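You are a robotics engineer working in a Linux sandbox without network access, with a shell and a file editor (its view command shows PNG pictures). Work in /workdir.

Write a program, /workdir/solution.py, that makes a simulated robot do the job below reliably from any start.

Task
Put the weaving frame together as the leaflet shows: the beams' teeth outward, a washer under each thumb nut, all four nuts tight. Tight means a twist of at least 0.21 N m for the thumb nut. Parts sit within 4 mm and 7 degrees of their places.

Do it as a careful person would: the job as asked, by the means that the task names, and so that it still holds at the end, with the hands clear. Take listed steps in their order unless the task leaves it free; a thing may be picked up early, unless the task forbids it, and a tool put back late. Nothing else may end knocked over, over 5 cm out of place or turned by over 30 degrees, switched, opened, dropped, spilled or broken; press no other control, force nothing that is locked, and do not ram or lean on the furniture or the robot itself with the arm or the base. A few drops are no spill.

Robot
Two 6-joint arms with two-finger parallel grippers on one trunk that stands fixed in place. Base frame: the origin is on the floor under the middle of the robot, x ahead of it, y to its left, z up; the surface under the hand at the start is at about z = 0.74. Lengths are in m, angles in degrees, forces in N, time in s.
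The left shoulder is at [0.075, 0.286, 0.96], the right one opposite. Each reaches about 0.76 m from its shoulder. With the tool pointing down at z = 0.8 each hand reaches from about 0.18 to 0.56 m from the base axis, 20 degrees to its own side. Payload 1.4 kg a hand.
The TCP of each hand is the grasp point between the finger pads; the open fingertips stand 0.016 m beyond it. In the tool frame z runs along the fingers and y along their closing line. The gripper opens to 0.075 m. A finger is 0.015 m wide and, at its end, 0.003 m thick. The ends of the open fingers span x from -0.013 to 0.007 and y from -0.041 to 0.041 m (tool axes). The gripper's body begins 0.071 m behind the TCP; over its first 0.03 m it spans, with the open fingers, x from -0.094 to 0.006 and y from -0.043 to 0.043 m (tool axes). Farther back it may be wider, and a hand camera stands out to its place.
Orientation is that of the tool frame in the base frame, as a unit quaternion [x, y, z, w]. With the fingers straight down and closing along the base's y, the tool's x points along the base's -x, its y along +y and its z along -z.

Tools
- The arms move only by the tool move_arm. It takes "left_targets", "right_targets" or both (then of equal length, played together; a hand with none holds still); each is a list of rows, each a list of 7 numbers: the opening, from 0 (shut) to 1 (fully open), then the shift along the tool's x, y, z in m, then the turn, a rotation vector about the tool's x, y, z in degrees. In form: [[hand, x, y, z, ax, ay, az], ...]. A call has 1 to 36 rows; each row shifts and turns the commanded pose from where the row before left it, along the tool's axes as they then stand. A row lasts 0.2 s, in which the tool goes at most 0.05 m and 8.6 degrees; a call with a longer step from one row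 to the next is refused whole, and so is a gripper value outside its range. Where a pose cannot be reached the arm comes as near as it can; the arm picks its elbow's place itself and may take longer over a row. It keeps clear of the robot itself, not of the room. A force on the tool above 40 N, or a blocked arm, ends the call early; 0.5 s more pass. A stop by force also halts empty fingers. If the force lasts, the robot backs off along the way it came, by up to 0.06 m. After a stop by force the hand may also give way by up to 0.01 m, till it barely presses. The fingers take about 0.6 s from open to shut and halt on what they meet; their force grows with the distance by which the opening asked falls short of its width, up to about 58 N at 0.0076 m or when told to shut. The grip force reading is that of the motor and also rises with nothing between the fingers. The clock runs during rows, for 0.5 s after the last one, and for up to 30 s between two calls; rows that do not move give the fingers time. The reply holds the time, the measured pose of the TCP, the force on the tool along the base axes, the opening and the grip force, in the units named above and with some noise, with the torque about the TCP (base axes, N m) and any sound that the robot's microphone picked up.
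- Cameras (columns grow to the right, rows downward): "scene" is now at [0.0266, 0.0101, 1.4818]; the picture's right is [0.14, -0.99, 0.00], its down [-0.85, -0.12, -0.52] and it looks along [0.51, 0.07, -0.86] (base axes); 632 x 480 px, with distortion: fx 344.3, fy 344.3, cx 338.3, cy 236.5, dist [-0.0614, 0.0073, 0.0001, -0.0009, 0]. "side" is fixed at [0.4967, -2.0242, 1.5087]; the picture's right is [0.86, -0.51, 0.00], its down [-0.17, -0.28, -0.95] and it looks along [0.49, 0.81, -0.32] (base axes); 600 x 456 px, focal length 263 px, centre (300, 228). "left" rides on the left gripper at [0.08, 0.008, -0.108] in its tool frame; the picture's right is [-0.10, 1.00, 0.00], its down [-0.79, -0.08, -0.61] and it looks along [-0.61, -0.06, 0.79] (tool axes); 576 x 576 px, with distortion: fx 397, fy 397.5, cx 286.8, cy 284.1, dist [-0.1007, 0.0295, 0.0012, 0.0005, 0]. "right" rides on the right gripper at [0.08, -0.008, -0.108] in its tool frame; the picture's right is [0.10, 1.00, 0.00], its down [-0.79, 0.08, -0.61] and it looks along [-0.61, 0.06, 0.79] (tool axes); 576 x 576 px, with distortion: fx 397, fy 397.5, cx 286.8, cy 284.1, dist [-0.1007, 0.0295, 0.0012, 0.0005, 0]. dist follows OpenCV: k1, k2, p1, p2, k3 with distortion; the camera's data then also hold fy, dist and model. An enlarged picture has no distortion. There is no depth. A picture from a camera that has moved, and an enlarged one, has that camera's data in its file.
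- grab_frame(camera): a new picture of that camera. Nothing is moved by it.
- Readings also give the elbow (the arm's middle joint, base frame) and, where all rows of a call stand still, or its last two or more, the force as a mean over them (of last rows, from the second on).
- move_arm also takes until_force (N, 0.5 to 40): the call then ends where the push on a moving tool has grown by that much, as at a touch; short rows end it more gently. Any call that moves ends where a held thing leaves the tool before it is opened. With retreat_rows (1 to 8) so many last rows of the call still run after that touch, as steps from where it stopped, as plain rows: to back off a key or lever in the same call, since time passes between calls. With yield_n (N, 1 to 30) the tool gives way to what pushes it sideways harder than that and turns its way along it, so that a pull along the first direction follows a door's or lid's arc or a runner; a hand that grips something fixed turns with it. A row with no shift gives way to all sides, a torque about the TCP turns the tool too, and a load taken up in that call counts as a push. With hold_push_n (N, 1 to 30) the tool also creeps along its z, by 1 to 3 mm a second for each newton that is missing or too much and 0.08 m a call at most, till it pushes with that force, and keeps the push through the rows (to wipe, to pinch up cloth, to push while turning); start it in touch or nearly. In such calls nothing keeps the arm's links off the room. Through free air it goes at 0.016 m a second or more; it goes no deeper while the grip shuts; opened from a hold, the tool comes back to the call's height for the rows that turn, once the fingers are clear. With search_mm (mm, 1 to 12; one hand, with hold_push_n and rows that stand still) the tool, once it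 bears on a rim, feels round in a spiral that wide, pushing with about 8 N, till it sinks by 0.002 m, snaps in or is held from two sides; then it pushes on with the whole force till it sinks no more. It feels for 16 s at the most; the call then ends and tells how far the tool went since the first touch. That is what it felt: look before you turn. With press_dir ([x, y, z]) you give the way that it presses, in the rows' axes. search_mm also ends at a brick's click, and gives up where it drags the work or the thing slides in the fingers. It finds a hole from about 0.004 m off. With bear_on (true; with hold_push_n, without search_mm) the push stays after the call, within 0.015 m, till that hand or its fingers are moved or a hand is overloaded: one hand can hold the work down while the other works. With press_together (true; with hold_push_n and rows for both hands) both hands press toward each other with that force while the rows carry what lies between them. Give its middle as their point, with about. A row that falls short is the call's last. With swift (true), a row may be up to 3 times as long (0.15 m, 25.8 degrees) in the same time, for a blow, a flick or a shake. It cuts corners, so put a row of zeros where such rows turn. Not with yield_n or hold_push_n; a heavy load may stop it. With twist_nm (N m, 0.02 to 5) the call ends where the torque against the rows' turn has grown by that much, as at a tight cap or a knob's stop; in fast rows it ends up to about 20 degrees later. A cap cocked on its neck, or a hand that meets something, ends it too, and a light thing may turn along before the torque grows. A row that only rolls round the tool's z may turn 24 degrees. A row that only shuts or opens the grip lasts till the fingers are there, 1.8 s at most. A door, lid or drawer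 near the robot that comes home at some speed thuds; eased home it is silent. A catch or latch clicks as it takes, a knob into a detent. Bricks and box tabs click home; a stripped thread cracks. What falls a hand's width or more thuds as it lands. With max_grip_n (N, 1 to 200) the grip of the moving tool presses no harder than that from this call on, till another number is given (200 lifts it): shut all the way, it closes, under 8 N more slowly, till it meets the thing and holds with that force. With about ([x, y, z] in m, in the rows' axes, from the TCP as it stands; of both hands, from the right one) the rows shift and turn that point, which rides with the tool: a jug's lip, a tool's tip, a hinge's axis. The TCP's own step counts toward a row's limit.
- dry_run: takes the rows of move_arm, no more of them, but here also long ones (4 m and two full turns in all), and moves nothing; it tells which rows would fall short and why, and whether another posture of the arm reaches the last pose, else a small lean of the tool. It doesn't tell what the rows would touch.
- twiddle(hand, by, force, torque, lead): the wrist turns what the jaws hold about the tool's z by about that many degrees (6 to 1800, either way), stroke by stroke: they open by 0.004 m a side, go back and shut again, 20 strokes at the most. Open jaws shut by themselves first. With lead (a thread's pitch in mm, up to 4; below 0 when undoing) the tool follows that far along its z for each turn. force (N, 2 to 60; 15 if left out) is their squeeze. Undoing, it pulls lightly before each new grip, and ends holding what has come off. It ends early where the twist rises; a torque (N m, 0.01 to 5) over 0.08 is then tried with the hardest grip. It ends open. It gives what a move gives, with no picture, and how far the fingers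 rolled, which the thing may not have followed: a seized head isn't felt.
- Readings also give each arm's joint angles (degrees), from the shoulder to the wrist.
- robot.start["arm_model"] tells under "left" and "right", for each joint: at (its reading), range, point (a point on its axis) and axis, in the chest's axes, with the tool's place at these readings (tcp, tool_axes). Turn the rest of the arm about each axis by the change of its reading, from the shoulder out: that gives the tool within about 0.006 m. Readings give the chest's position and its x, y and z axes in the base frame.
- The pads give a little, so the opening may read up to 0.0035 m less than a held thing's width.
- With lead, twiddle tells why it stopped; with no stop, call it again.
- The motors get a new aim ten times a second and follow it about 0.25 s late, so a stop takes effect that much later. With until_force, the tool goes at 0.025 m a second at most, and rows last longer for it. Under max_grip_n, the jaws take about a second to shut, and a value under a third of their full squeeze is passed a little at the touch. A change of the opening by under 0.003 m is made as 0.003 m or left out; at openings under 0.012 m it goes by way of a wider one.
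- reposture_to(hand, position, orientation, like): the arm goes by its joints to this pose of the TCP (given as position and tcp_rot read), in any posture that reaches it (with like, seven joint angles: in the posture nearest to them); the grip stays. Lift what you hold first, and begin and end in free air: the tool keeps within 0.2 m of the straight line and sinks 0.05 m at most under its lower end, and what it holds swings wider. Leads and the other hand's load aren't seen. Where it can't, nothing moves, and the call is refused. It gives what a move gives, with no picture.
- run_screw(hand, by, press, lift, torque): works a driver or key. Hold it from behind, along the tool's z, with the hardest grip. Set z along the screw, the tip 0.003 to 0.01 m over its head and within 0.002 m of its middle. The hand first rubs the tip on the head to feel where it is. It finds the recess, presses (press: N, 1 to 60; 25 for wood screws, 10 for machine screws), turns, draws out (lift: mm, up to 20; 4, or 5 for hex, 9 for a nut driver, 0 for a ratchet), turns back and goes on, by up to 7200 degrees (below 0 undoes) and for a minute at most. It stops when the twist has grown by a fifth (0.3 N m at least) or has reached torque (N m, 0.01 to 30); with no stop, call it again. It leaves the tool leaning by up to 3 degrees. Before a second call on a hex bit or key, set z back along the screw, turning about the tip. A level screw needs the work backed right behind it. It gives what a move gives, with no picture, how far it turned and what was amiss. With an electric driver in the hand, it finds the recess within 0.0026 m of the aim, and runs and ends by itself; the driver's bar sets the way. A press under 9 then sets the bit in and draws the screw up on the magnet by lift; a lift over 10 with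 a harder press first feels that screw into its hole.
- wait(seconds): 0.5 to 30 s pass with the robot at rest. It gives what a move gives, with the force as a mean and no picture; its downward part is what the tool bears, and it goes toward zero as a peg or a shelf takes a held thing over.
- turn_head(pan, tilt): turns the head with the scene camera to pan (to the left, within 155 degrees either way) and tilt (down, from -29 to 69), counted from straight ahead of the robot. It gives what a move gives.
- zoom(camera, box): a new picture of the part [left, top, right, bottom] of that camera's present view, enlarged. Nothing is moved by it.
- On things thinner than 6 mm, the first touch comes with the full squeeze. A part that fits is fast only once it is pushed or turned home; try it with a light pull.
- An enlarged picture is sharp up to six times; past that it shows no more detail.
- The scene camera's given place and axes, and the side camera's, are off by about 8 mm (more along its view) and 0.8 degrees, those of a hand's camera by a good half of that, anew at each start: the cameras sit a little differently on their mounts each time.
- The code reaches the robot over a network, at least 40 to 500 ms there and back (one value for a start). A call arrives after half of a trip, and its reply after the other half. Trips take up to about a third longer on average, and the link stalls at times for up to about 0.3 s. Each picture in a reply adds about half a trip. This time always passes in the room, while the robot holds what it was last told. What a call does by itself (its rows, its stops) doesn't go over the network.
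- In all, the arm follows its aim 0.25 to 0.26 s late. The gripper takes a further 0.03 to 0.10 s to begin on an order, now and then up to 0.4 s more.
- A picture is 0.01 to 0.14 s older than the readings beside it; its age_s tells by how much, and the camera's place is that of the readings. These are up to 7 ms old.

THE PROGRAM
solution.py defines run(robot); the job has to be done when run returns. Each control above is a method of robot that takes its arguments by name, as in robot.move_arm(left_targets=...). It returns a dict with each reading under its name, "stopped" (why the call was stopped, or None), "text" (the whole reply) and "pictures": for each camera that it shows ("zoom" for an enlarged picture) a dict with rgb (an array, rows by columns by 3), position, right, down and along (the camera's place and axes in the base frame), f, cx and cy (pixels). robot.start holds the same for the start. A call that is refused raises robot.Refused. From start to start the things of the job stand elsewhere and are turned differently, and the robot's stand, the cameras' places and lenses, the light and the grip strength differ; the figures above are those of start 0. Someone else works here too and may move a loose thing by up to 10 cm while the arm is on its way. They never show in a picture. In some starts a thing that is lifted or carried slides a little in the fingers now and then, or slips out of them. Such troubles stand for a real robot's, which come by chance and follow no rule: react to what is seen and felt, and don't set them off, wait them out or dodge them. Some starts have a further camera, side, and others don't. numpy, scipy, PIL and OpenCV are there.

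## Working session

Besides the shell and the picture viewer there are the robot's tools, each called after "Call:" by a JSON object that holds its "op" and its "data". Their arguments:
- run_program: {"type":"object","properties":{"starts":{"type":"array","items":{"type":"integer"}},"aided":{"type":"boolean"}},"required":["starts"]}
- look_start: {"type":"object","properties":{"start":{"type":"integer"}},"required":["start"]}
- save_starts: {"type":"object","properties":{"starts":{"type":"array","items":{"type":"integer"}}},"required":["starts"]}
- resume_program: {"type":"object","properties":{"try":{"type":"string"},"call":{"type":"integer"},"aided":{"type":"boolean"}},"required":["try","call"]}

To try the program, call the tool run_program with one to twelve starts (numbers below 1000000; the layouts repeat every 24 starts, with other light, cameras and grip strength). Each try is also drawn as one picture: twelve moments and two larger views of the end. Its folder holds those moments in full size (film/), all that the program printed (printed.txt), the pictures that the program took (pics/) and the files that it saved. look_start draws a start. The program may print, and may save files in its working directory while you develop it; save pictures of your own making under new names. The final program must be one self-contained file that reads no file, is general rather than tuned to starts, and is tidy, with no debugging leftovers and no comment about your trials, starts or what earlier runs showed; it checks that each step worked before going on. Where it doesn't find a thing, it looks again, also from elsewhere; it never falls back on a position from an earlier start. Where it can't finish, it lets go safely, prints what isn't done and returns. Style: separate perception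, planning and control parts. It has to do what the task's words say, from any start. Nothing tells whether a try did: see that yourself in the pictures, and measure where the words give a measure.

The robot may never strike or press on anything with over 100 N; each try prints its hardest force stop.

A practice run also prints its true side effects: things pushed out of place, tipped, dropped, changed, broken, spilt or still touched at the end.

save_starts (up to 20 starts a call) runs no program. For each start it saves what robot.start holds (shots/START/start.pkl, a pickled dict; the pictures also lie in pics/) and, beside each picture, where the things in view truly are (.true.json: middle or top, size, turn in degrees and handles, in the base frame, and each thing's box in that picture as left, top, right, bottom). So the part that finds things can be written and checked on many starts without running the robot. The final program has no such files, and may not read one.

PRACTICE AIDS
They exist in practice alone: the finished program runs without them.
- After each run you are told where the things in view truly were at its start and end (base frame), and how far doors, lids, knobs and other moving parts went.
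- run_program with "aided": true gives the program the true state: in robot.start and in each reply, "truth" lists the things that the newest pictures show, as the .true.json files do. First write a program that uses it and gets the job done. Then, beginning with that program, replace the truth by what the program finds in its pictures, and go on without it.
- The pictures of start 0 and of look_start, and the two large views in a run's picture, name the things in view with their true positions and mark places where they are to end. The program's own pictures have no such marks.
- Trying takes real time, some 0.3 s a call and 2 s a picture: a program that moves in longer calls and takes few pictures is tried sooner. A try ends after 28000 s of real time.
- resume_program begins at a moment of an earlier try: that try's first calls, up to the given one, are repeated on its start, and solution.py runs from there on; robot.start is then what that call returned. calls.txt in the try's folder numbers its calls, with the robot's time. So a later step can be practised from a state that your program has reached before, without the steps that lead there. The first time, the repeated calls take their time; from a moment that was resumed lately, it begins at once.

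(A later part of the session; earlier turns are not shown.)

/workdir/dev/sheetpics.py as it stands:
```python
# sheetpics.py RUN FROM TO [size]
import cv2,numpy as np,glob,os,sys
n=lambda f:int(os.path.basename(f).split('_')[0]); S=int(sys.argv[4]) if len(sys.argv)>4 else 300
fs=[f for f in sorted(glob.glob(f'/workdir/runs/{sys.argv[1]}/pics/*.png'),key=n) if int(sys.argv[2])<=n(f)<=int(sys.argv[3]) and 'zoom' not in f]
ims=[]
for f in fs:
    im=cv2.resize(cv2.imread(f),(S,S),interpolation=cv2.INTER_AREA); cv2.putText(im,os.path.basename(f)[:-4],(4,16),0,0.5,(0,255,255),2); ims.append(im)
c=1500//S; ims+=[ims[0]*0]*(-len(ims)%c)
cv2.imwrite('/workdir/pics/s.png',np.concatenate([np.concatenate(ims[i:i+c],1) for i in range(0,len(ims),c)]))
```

View /workdir/pics/s.png

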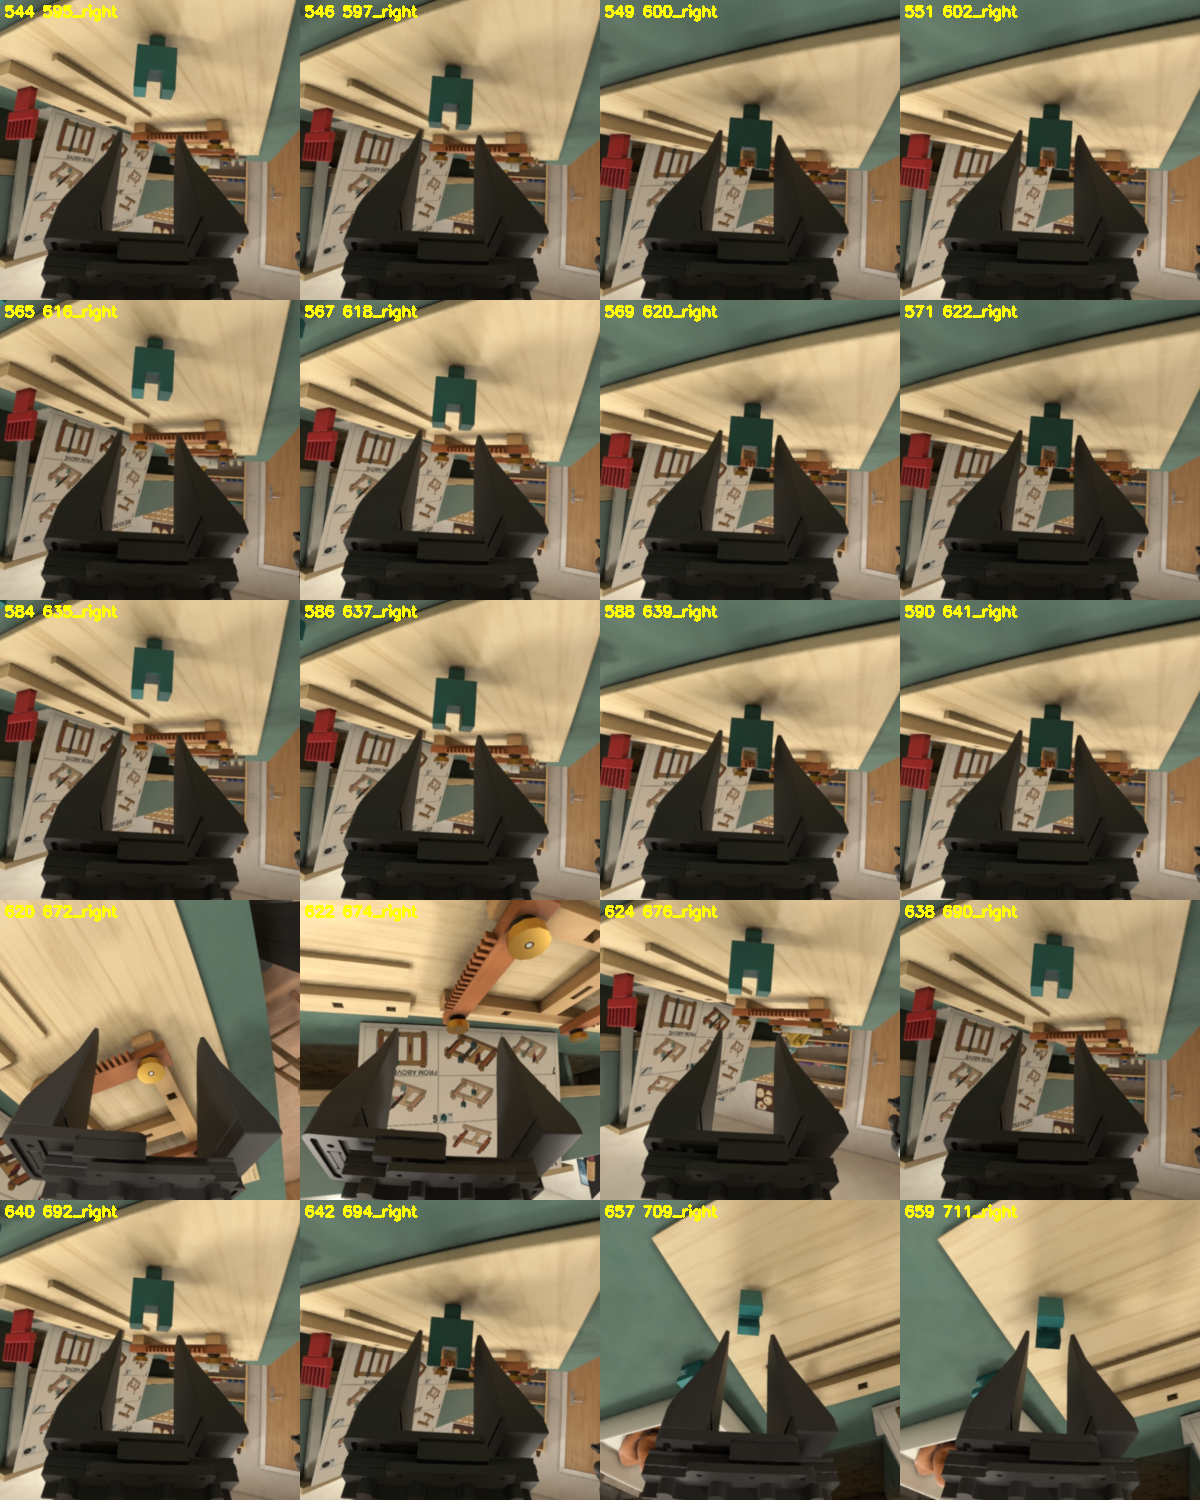

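```bash
cd /workdir; cat src/30_vision.py | sed -n '150,317p'; cat src/65_handling.py
```

```text
    def beside(self, distance):
        """Pixels at a distance outside the shape's outline, or inside if that is negative."""
        return (self.pixels + self.normals * distance)[self.outline]

    def search(self, reach):
        """Finds the strongest edges within reach (pixels) to either side of each point."""
        reach = int(math.ceil(reach))
        offsets = np.arange(-reach - 2, reach + 3)
        line = self.pixels[:, None] + self.normals[:, None] * offsets[:, None]
        along = self.normals[:, None, ::-1] * [1.5, -1.5]
        strips = [self.picture.colours(line + along * k) for k in (-1, 0, 1)]
        profile = sum(strips) / 3
        slope = np.linalg.norm(profile[:, 2:] - profile[:, :-2], axis=2) / 2
        askew = np.linalg.norm(strips[2] - strips[0], axis=2)[:, 2:-2] / 3
        before, here, after = slope[:, :-2], slope[:, 1:-1], slope[:, 2:]
        peak = (here >= before) & (here > after) & (here > 3) & (askew < 0.6 * here) & self.picture.holds(
            line[:, 2:-2].reshape(-1, 2), 2).reshape(here.shape)
        place = offsets[2:-2] + 0.5 * (before - after) / np.minimum(before - 2 * here + after, -1e-6)
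        strength = np.where(peak, here, 0)
        best = np.argsort(-strength, axis=1)[:, :self.CHOICES]
        self.strength = np.take_along_axis(strength, best, 1)
        self.places = np.take_along_axis(place, best, 1) + (self.pixels * self.normals).sum(1)[:, None]

    def equations(self, T, tolerance):
        """Misfits (pixels) at pose T, their weights, and their slopes for shifts in camera axes."""
        seen = apply(T, self.local)
        misfits = (self.picture.project(seen) * self.normals).sum(1)[:, None] - self.places
        allowed = np.hypot(tolerance, self.MODEL_ERROR * self.picture.focal[0] / seen[:, 2:])
        trust = self.strength / (self.strength + 8) / (1 + (misfits / allowed) ** 2) ** 2
        pick = trust.argmax(1)[:, None]
        misfit, trust = np.take_along_axis(misfits, pick, 1)[:, 0], np.take_along_axis(trust, pick, 1)[:, 0]
        scale = self.normals * self.picture.focal / seen[:, 2:]
        slope = np.c_[scale, -(scale * seen[:, :2]).sum(1) / seen[:, 2]]
        return misfit, trust * self.weight * (self.distinct | (tolerance < 1)), slope, seen


class Relief:
    """How strongly a picture shows edges of each direction, blurred so that a rough outline finds them."""
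    DIRECTIONS = 8

    def __init__(self, picture, step):
        """Step is the size of its cells, in pixels."""
        self.step = step
        size = (picture.width // step, picture.height // step)
        self.small = cv2.resize(picture.smooth[:size[1] * step, :size[0] * step], size, interpolation=cv2.INTER_AREA)
        dx, dy = cv2.Sobel(self.small, -1, 1, 0) / 8, cv2.Sobel(self.small, -1, 0, 1) / 8
        angles = np.arange(self.DIRECTIONS) * math.pi / self.DIRECTIONS
        across = np.array([np.linalg.norm(dx * math.cos(a) + dy * math.sin(a), axis=2) for a in angles])
        edges = np.maximum(across - np.roll(across, self.DIRECTIONS // 2, 0), 0)
        self.maps = np.array([cv2.GaussianBlur(e / (e + 10), (0, 0), 0.8) for e in edges])

    def sums(self, maps, layers, pixels, weights, shifts):
        """The weighted mean of the maps over some points, for each shift (in cells) of those."""
        cells = np.round((pixels + 0.5) / self.step - 0.5).astype(np.int32)
        x = np.clip(cells[:, :1] + shifts[:, 0], 0, maps.shape[2] - 1)
        y = np.clip(cells[:, 1:] + shifts[:, 1], 0, maps.shape[1] - 1)
        return weights @ maps[layers[:, None], y, x] / max(weights.sum(), 1e-9)

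    def match(self, traces, shifts):
        pixels, normals, weights = (np.concatenate([getattr(t, name) for t in traces])
                                    for name in ("pixels", "normals", "weight"))
        layers = np.round(np.arctan2(normals[:, 1], normals[:, 0]) * self.DIRECTIONS / math.pi).astype(int)
        return self.sums(self.maps, layers % self.DIRECTIONS, pixels, weights.astype(np.float32), shifts)


def shifts_within(span, step=1):
    line = np.arange(-(int(span) // step) * step, int(span) + 1, step, dtype=np.int32)
    return np.stack(np.meshgrid(line, line), -1).reshape(-1, 2)


def rounds(doubt):
    """The (reach, tolerance) in pixels of each round of a fit that may start off by so many pixels."""
    reach = min(max(doubt, 6.0), 36.0)
    return [(r, r / 2.4) for r in reach / 2.0 ** np.arange(4) if r > 4.4] + [(3, 0.9)]


class Unknown:
    """A pose to be fitted, with what is known of it before, and the shapes that move with it."""

    def __init__(self, pose, spread=None, pieces=()):
        self.prior, self.pose, self.spread, self.pieces = pose, pose, spread, list(pieces)
        self.stiffness = np.eye(6) * 1e12 if spread is None else np.linalg.inv(spread)
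        self.count = self.support = 0.0   # of its edge points: how many are in view, how well they match
        self.outline = 0.0                # how many of them are on its outline, which shows in any light
        self.presence = 0.0               # how well those match: about 1 if it is there
        self.rim = np.zeros((0, 2))       # pixels just inside its outline


class Fit:
    """Fits the pose of a camera's carrier, and of the things that it sees, to the edges in a picture."""
    WORTH = 0.25   # of one edge point, per square pixel: neighbours err alike
    BLUR = 0.6     # pixels by which a whole outline may seem swollen or shrunk

    def __init__(self, picture, viewer, mount, things, screens=(), spacing=5.0):
        """Screens are shapes that only hide: (shape, pose in camera axes, growth)."""
        self.picture, self.viewer, self.mount, self.spacing = picture, viewer, mount, spacing
        self.things, self.screens = list(things), list(screens)

    def traces(self, spacing=None):
        back = inverse(self.viewer.pose @ self.mount)
        pieces = [(i, shape, local, back @ thing.pose @ local)
                  for i, thing in enumerate(self.things) for shape, local in thing.pieces]
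        scenery = self.screens + [(shape, T, -0.1 * MM) for _, shape, _, T in pieces]
        found = [(i, local, Trace(self.picture, shape, T, scenery, spacing or self.spacing))
                 for i, shape, local, T in pieces if self.picture.may_show(shape, T)]
        return [item for item in found if len(item[2])]

    def run(self, schedule):
        unknowns = [self.viewer] + self.things
        for reach, tolerance in schedule:
            traces = self.traces()
            for _, _, trace in traces:
                trace.search(reach)
            for _ in range(5):
                H, g = self.normal_equations(traces, tolerance)
                for unknown, step in zip(unknowns, np.linalg.solve(H, -g).reshape(-1, 6)):
                    unknown.pose = nudged(unknown.pose, step)
        spread = np.linalg.inv(H)
        for i, unknown in enumerate(unknowns):
            unknown.spread = spread[6 * i:6 * i + 6, 6 * i:6 * i + 6]
        for i, thing in enumerate(self.things):
            thing.rim = np.concatenate([np.zeros((0, 2))] + [trace.beside(-2.5) for j, _, trace in traces if j == i])
        self.viewer.count = sum(thing.count for thing in self.things)
        self.viewer.support = sum(thing.count * thing.support for thing in self.things) / max(self.viewer.count, 1e-9)
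        return self

    def normal_equations(self, traces, tolerance):
        unknowns = [self.viewer] + self.things
        H, g = np.zeros((6 * len(unknowns),) * 2), np.zeros(6 * len(unknowns))
        for i, unknown in enumerate(unknowns):
            H[6 * i:6 * i + 6, 6 * i:6 * i + 6] = unknown.stiffness
            g[6 * i:6 * i + 6] = unknown.stiffness @ step_between(unknown.prior, unknown.pose)
        camera = self.viewer.pose @ self.mount
        counts, matched = np.zeros((2, len(self.things), 2))
        for i, local, trace in traces:
            pose = self.things[i].pose
            misfit, weight, slope, seen = trace.equations(inverse(camera) @ pose @ local, tolerance)
            slope, points = slope @ camera[:3, :3].T, apply(camera, seen)
            J = np.c_[-slope, np.cross(slope, points - self.viewer.pose[:3, 3]),
                      slope, np.cross(points - pose[:3, 3], slope)]
            index = np.r_[0:6, 6 * i + 6:6 * i + 12]
            worth = self.WORTH * weight
            swelling = worth * trace.outline / math.sqrt(worth @ trace.outline + self.BLUR ** -2)
            H[np.ix_(index, index)] += J.T @ (J * worth[:, None]) - np.outer(swelling @ J, swelling @ J)
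            g[index] += J.T @ (misfit * worth) - (swelling @ J) * (swelling @ misfit)
            emphasis = np.c_[np.ones(len(trace)), np.where(trace.outline, 1, 0.25) * trace.distinct]
            counts[i] += trace.weight @ emphasis
            matched[i] += weight @ emphasis
        for thing, count, match in zip(self.things, counts, matched):
            thing.count, thing.support = count[0], match[0] / max(count[0], 1e-9)
            thing.outline, thing.presence = count[1], match[1] / max(count[1], 8) / 0.65
        return H, g

    def sweep(self, span):
        """Likely poses of the viewer when the picture may be off by up to span pixels, best first."""
        relief, shifts = Relief(self.picture, 4), shifts_within(span / 4)
        start, found = self.viewer.pose, []
        for roll, advance in itertools.product((-6, -4, -2, 0, 2, 4, 6), (-14, 0, 14)):
            camera = start @ self.mount @ at(z=advance, yaw=roll)
            self.viewer.pose = camera @ inverse(self.mount)
            traces = [trace for _, _, trace in self.traces(12)]
            if traces:
                scores = relief.match(traces, shifts)
                x, y = shifts[scores.argmax()] * relief.step / self.picture.focal
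                found.append((scores.max(), camera @ frame(R=rot([y, -x, 0])) @ inverse(self.mount)))
        self.viewer.pose = start
        return [pose for _, pose in sorted(found, key=lambda item: -item[0])]
# ======================================================================================
# Control: taking, setting down and seating parts
# ======================================================================================
class Hands:
    """Carries out moves, checking each stage by eye."""
    GRIP = 45       # N
    SINK = 2 * MM   # by which the fingertips feel for what a washer lies on, so as to get its whole edge

    def __init__(self, scene, arms, eyes):
        self.scene, self.arms, self.eyes = scene, arms, eyes

    def park(self, arm):
        """Swings an arm out to its side, clear of the other arm and of the scene camera's view."""
        side = 1 if arm.side == "left" else -1
        goal = frame((0.12, 0.51 * side, 1.0), turn(EZ, 60 * side)[:3, :3] @ DOWN)
        if gap(arm.pose, goal)[0] > 0.04:
            arm.travel(goal, self.scene.terrain())

    def bring(self, arm, goal):
        """Takes one arm to a pose, with the other one out of its way."""
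        self.park(arm.partner)
        arm.travel(goal, self.scene.terrain())

    def calibrate(self, arm):
        """Finds where an arm's camera sits and how the arm errs, from a few views of the board."""
        side = 1 if arm.side == "left" else -1
        views = ((-70, 200, 130, 0, 0), (-60, 110, 110, 25, -30), (-20, 250, 115, 15, 35), (-90, 170, 100, -10, -50),
                 (-30, 160, 105, 30, 0))   # x, y, z (mm, board frame), lean and yaw (degrees)
        arm.grip = FULL_OPENING
        for attempt in range(3):
            arm.calibration = Calibration(arm.linkage)
            arm.calibration.follow(arm.reading)
            shots, matched = [], 0
            for x, y, z, lean, yaw in views[attempt:] + views[:attempt]:
                spot = apply(self.scene.board.pose, np.array([x - 15 * attempt, y * side, z]) * MM)
                bearing = heading(spot - arm.linkage.swivel)
                lean += 25 * (np.linalg.norm((spot - arm.linkage.swivel)[:2]) > 0.42 and lean < 15)
                axes = turn(EZ, bearing) @ turn(EY, -lean) @ turn(EZ, yaw * side - bearing / 2)
                self.bring(arm, frame(spot, axes[:3, :3] @ DOWN))
                shots.append((arm.reading, Picture(self.eyes.picture(arm.side))))
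            mount = finger_mount([picture for _, picture in shots], arm.mount)
            if mount is not None:
                arm.mount = mount
                for reading, picture in shots:
                    arm.calibration.follow(reading)
                    with contextlib.suppress(Setback):
                        self.eyes.go_over(arm, picture)
                        matched += 1
                if matched >= len(shots) - 1:
                    return
        raise Setback(f"the {arm.side} hand cannot be calibrated")

    def carry(self, move):
        if isinstance(move, Slide):
            self.slide(move)
        elif self.take(move):
            if move.place is None:
                self.set_down(move.arm, [move.stopover], move.width)
            else:
                self.seat(move.arm, move.place, move.width)

    def come_over(self, arm, part, local, rise):
        """Brings a hand over a part and looks; returns whether that lies as it was planned for."""
        planned = part.pose
        self.bring(arm, shifted(planned @ local, rise))
        mark = self.eyes.look(arm, part)
        if mark < (LIKELY if part.level else SURE):
            if not self.eyes.find_again(arm, part) and mark < STILL_THERE:
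                if mark < FAINT:
                    self.scene.doubt(part)
                raise Setback(f"a {part.kind.name} is not where it was")
            part.local = part.kind.nearest(part.pose, planned, flats=part.kind is NUT)
        distance, angle = gap(planned @ local, part.pose @ local)
        return distance < 5 * MM and angle < 6 and not self.scene.seat(part)

    def slide(self, move):
        arm, part = move.arm, move.part
        arm.grip = Slide.OPENING
        if not self.come_over(arm, part, move.hook, EZ * 0.035):
            return
        behind = part.pose @ move.hook
        arm.glide(shifted(behind, EZ * 0.012), 1.5 * MM)
        arm.glide(behind, step=0.004)
        arm.press(shifted(behind, move.shift + unit(move.shift) * 4 * MM), 0.005, until_force=18)
        part.put(shifted(part.pose, (arm.pose - behind)[:3, 3] * [1, 1, 0]))
        arm.follow([shifted(arm.pose, EZ * rise - unit(move.shift) * 4 * MM) for rise in (3 * MM, 0.04)], 0.008)
        self.eyes.look(arm)
        if not self.eyes.find_again(arm, part):
            raise Setback(f"the {part.kind.name} has not come along")

    def take(self, move):
        """Takes up a part; returns False if it turns out to lie so that the move has to be planned anew."""
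        arm, part = move.arm, move.part
        planned = part.pose @ move.grasp
        out = way_out(planned)
        top = apply(part.pose, part.kind.shape.corners)[:, 2].max()
        ends = apply(planned, hand_points(round(move.width / MM))[0])
        rise = max(top - ends[:, 2].min(), 0) + 4 * MM
        sink = self.SINK * (part.kind is WASHER and ends[:, 2].min() > part.middle[2] - self.SINK)
        arm.grip = min(move.width + 2 * SPARE, FULL_OPENING)
        if not self.come_over(arm, part, move.grasp, out * (rise + 0.025)):
            return False
        arm.glide(shifted(part.pose @ move.grasp, out * rise), 2 * MM)
        if self.eyes.look(arm, part) < (FAINT if part.kind is BAR else STILL_THERE):
            raise Setback(f"the {part.kind.name} has gone from under the hand")
        for _ in range(4):
            arm.glide(shifted(part.pose @ move.grasp, EZ * sink), 0.9 * MM + sink / 4, 0.006)
            if sink:
                arm.press(shifted(part.pose @ move.grasp, -EZ * sink))
            self.eyes.look(arm, part, pressing=sink > 0)
            if gap(arm.pose, shifted(part.pose @ move.grasp, -EZ * sink * 0.7))[0] < 1.8 * MM:
                break
        before = inverse(arm.pose) @ part.pose
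        arm.set_grip(0, self.GRIP)
        if not -4.5 * MM < arm.opening - move.width < 2.5 * MM:
            raise Setback(f"the fingers did not close on the {part.kind.name} as they should")
        squared = turned_about(before, np.zeros(3), aligning((before @ move.grasp)[:3, 1], EY))
        part.carrier, part.local = arm, shifted(squared, -EY * (squared @ move.grasp)[1, 3])
        part.spread, part.place, arm.load = spread_of(0.5 if part.level else 1.5, 1.5 if part.level else 4), None, part
        arm.glide(shifted(arm.pose, out * (part.kind.entries[0] + 8 * MM)), step=0.008)
        self.check_load(arm, glance=True)
        return True

    def check_load(self, arm, pressing=False, glance=False):
        """Looks at the part in a hand and at what is under it.

        A washer hardly shows against a shadow, or tipped on its stud: there the fingers' opening has to vouch for it.
        """
        part = arm.load
        least = 0 if part.kind is WASHER and (pressing or glance) else FAINT
        if arm.opening < 0.6 * part.kind.widths.min() or self.eyes.look(arm, part, pressing) < least:
            raise Setback(f"the {part.kind.name} is not in the fingers as it was")

    def hover(self, arm, goals, width, entry=0.0):
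        """Brings a held part over the best of some goals, anew if it has slid; returns the pose that it is to take."""
        part = arm.load
        for _ in range(3):
            planned, goal = part.local, Planner(self.scene, self.arms, part).setting_down(arm, goals, width)
            if goal is None:
                break
            self.bring(arm, shifted(goal, EZ * (entry + 0.02)) @ inverse(planned))
            self.check_load(arm)
            distance, angle = gap(planned, part.local)
            if distance < 5 * MM and angle < 10:
                return goal
        raise Setback(f"the {part.kind.name} cannot be set down as it is held")

    def touching_down(self, arm, goal):
        """The tool pose that brings a held part to a goal, or as near above it as the fingertips allow."""
        tool = goal @ inverse(arm.load.local)
        room = self.scene.terrain().clearance(apply(tool, hand_points(round(arm.opening / MM))[0]))
        return shifted(tool, EZ * np.clip(-room, 0, arm.load.kind.drop))

    def set_down(self, arm, stopovers, width):
        part = arm.load
        goal = self.hover(arm, stopovers, width)
        arm.glide(shifted(self.touching_down(arm, goal), EZ * 4 * MM))
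        self.check_load(arm)
        arm.press(shifted(self.touching_down(arm, goal), -EZ * 0.5 * MM))
        self.let_go(arm, width)
        part.put(goal)
        part.level, part.spread = True, lying_spread(1.5, 3)
        self.withdraw(arm, part)

    def let_go(self, arm, width):
        arm.load.set_loose()
        arm.load = None
        arm.set_grip(width + 2 * SPARE)

    def withdraw(self, arm, part):
        """Lifts the open fingers off a part; returns the part's mark as it is seen then."""
        top = apply(part.pose, part.kind.shape.corners)[:, 2].max()
        rise = max(top - apply(arm.pose, hand_points(round(arm.opening / MM))[0])[:, 2].min(), 0) + 0.012
        arm.glide(shifted(arm.pose, way_out(arm.pose) * rise), step=0.01)
        return self.eyes.look(arm, part)

    def enter(self, arm, local, entry):
        """Lowers a held part past the height at which it can catch on something; `local` is its place on the base.

        If it stops on the rim, it is led round in widening circles under light pressure until it drops in.
        """
        base, part = self.scene.base, arm.load

        def tool_at(height, aside=0.0):
            return shifted(base.pose @ local, EZ * height + aside) @ inverse(part.local)

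        for _ in range(3):
            for _ in range(4):
                arm.glide(tool_at(entry + 3 * MM), step=0.006)
                self.check_load(arm)
                sideways, _, angle = offset_from(part.kind, part.pose, base.pose @ local)
                if sideways < 0.9 * MM and angle < 1.5:
                    break
            aim, rim = np.zeros(3), entry
            for radius in (0, 3 * MM, 4.5 * MM, 6 * MM):
                circle = [tool_at(rim - 3.5 * MM, aim + turn(EZ, angle)[:3, 0] * radius) for angle in range(0, 480, 40)]
                arm.follow(circle * (radius > 0) + [tool_at(entry - 5.5 * MM, aim)], max(radius * 0.7, MM), trust=0)
                self.check_load(arm, pressing=True)
                heights = offset_from(part.kind, part.pose, base.pose @ local)[1]
                if heights.max() < entry - 2.8 * MM:
                    return
                aim = np.clip(aim - 0.7 * (part.pose - base.pose @ local)[:3, 3] * [1, 1, 0], -4 * MM, 4 * MM)
                rim = np.clip(heights.mean(), entry, entry + 4 * MM)
        raise Setback(f"the {part.kind.name} does not go on")

    def seat(self, arm, place, width):
        """Lowers a held part onto its studs or into its socket."""
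        scene, part = self.scene, arm.load
        kind = part.kind
        local = inverse(scene.base.pose) @ self.hover(arm, [scene.place_pose(kind, place)], width, kind.entries[0])
        for entry in kind.entries:
            self.enter(arm, local, entry)
        local = shifted(local, EZ * kind.thread)
        arm.press(self.touching_down(arm, scene.base.pose @ local), 0.003)
        self.check_load(arm, pressing=True)
        self.let_go(arm, width)
        part.put(scene.base.pose @ local)
        part.level, part.spread = False, spread_of(1.2, math.degrees(1.2 * MM / kind.shape.radius))
        if self.withdraw(arm, part) < (FAINT if kind is BAR else STILL_THERE) or not scene.seat(part):
            raise Setback(f"the {kind.name} does not sit in its place")

    def put_away(self, arm):
        """Sets a hand's load down on a free spot, without counting on how it sits in the fingers."""
        part = arm.load
        arm.glide(shifted(arm.pose, EZ * 0.04), step=0.006)
        planner = Planner(self.scene, self.arms, part)
        spots = planner.stopovers(part.middle[:2])[0]
        goal = planner.setting_down(arm, spots, arm.opening) if spots else None
        if goal is not None:
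            with contextlib.suppress(Setback):
                self.bring(arm, shifted(goal, EZ * 0.025) @ inverse(part.local))
        lowest = np.r_[Terrain.underside(part.kind.shape, part.pose), apply(arm.pose, hand_points(0)[0])]
        arm.press(shifted(arm.pose, -EZ * (planner.terrain.clearance(lowest) - MM)), 0.003)

    def clear(self):
        """Empties both hands, lifts them off whatever they touch, and parks them."""
        for arm in self.arms:
            if arm.load is not None:
                if arm.opening > 0.6 * arm.load.kind.widths.min():
                    self.put_away(arm)
                self.let_go(arm, arm.opening)
            elif 3 * MM < arm.opening > arm.grip:
                arm.set_grip(arm.opening + 2 * SPARE)
            if arm.pose[2, 3] < BOARD_TOP + 0.08:
                arm.glide(shifted(arm.pose, way_out(arm.pose) * 0.045), step=0.008)
        for arm in sorted(self.arms, key=lambda arm: -arm.linkage.angles(arm.pose)[0] * np.sign(arm.linkage.swivel[1])):
            self.park(arm)

    def search(self, kind):
        """Looks over the bench with the hands' cameras, until no part of a kind is missing."""
        scene = self.scene
        for y, x in itertools.product((-380, -230, -80, 80, 230, 380, -500, 500), (70, -70)):
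            spot = apply(scene.board.pose, np.array([x, y, 0]) * MM)
            arm = min(self.arms, key=lambda arm: np.linalg.norm(spot - arm.linkage.swivel))
            out = (spot - arm.linkage.swivel) * [1, 1, 0]
            axes = turn(EZ, heading(out)) @ turn(EY, -np.interp(np.linalg.norm(out), (0.35, 0.65), (-10, 25)))
            spot = arm.linkage.swivel + unit(out) * min(np.linalg.norm(out) - 0.06, 0.5)
            with contextlib.suppress(Setback):
                self.bring(arm, frame(np.r_[spot[:2], BOARD_TOP + 0.13], axes[:3, :3] @ DOWN))
                self.eyes.look(arm)
                self.eyes.find_parts(self.eyes.finder(arm, SURE), kinds=[kind])
            if not scene.missing(kind):
                return
        if not scene.loose(kind):
            scene.doubted.clear()
            raise Setback(f"a {kind.name} is nowhere to be seen")
```

```bash
cd /workdir; for s in 153 147 148 159 166 167; do echo == $s; cat runs/045_start$s/printed.txt; ls runs/045_start$s/pics | grep 'scene.png' | sort -n | tr '\n' ' '; echo; done
```

```text
== 153
Looking again: the left hand did not get there (stopped in row 3 (left hand): the held thing left the tool; the commanded pose is now the measured one).
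Looking again: the comb cannot be set down as it is held.
Looking again: a comb is not where it was.
Looking again: a comb is nowhere to be seen.
The weaving frame is put together.
000_scene.png 005_scene.png 007_scene.png 207_scene.png 759_scene.png 772_scene.png 818_scene.png 871_scene.png 
== 147
Looking again: the beam cannot be set down as it is held.
The weaving frame is put together.
000_scene.png 006_scene.png 008_scene.png 118_scene.png 837_scene.png 
== 148
Looking again: the left hand did not get there (stopped in row 8 (left hand): the held thing left the tool; the commanded pose is now the measured one).
The weaving frame is put together.
000_scene.png 006_scene.png 008_scene.png 101_scene.png 791_scene.png 
== 159
Looking again: the beam is not in the fingers as it was.
Looking again: the block does not go on.
The weaving frame is put together.
000_scene.png 006_scene.png 008_scene.png 102_scene.png 807_scene.png 900_scene.png 
== 166
Looking again: the washer does not sit in its place.
The weaving frame is put together.
000_scene.png 005_scene.png 007_scene.png 175_scene.png 762_scene.png 
== 167
Looking again: the nut has gone from under the hand.
The weaving frame is put together.
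000_scene.png 007_scene.png 009_scene.png 385_scene.png 806_scene.png 
```

```bash
cd /workdir; python3 dev/sheetpics.py 045_start153 738 870 214; ls runs/045_start153/pics | grep png | sort -n | awk -F_ '$1>=738' | grep -v zoom | wc -l
```

```text
44
```

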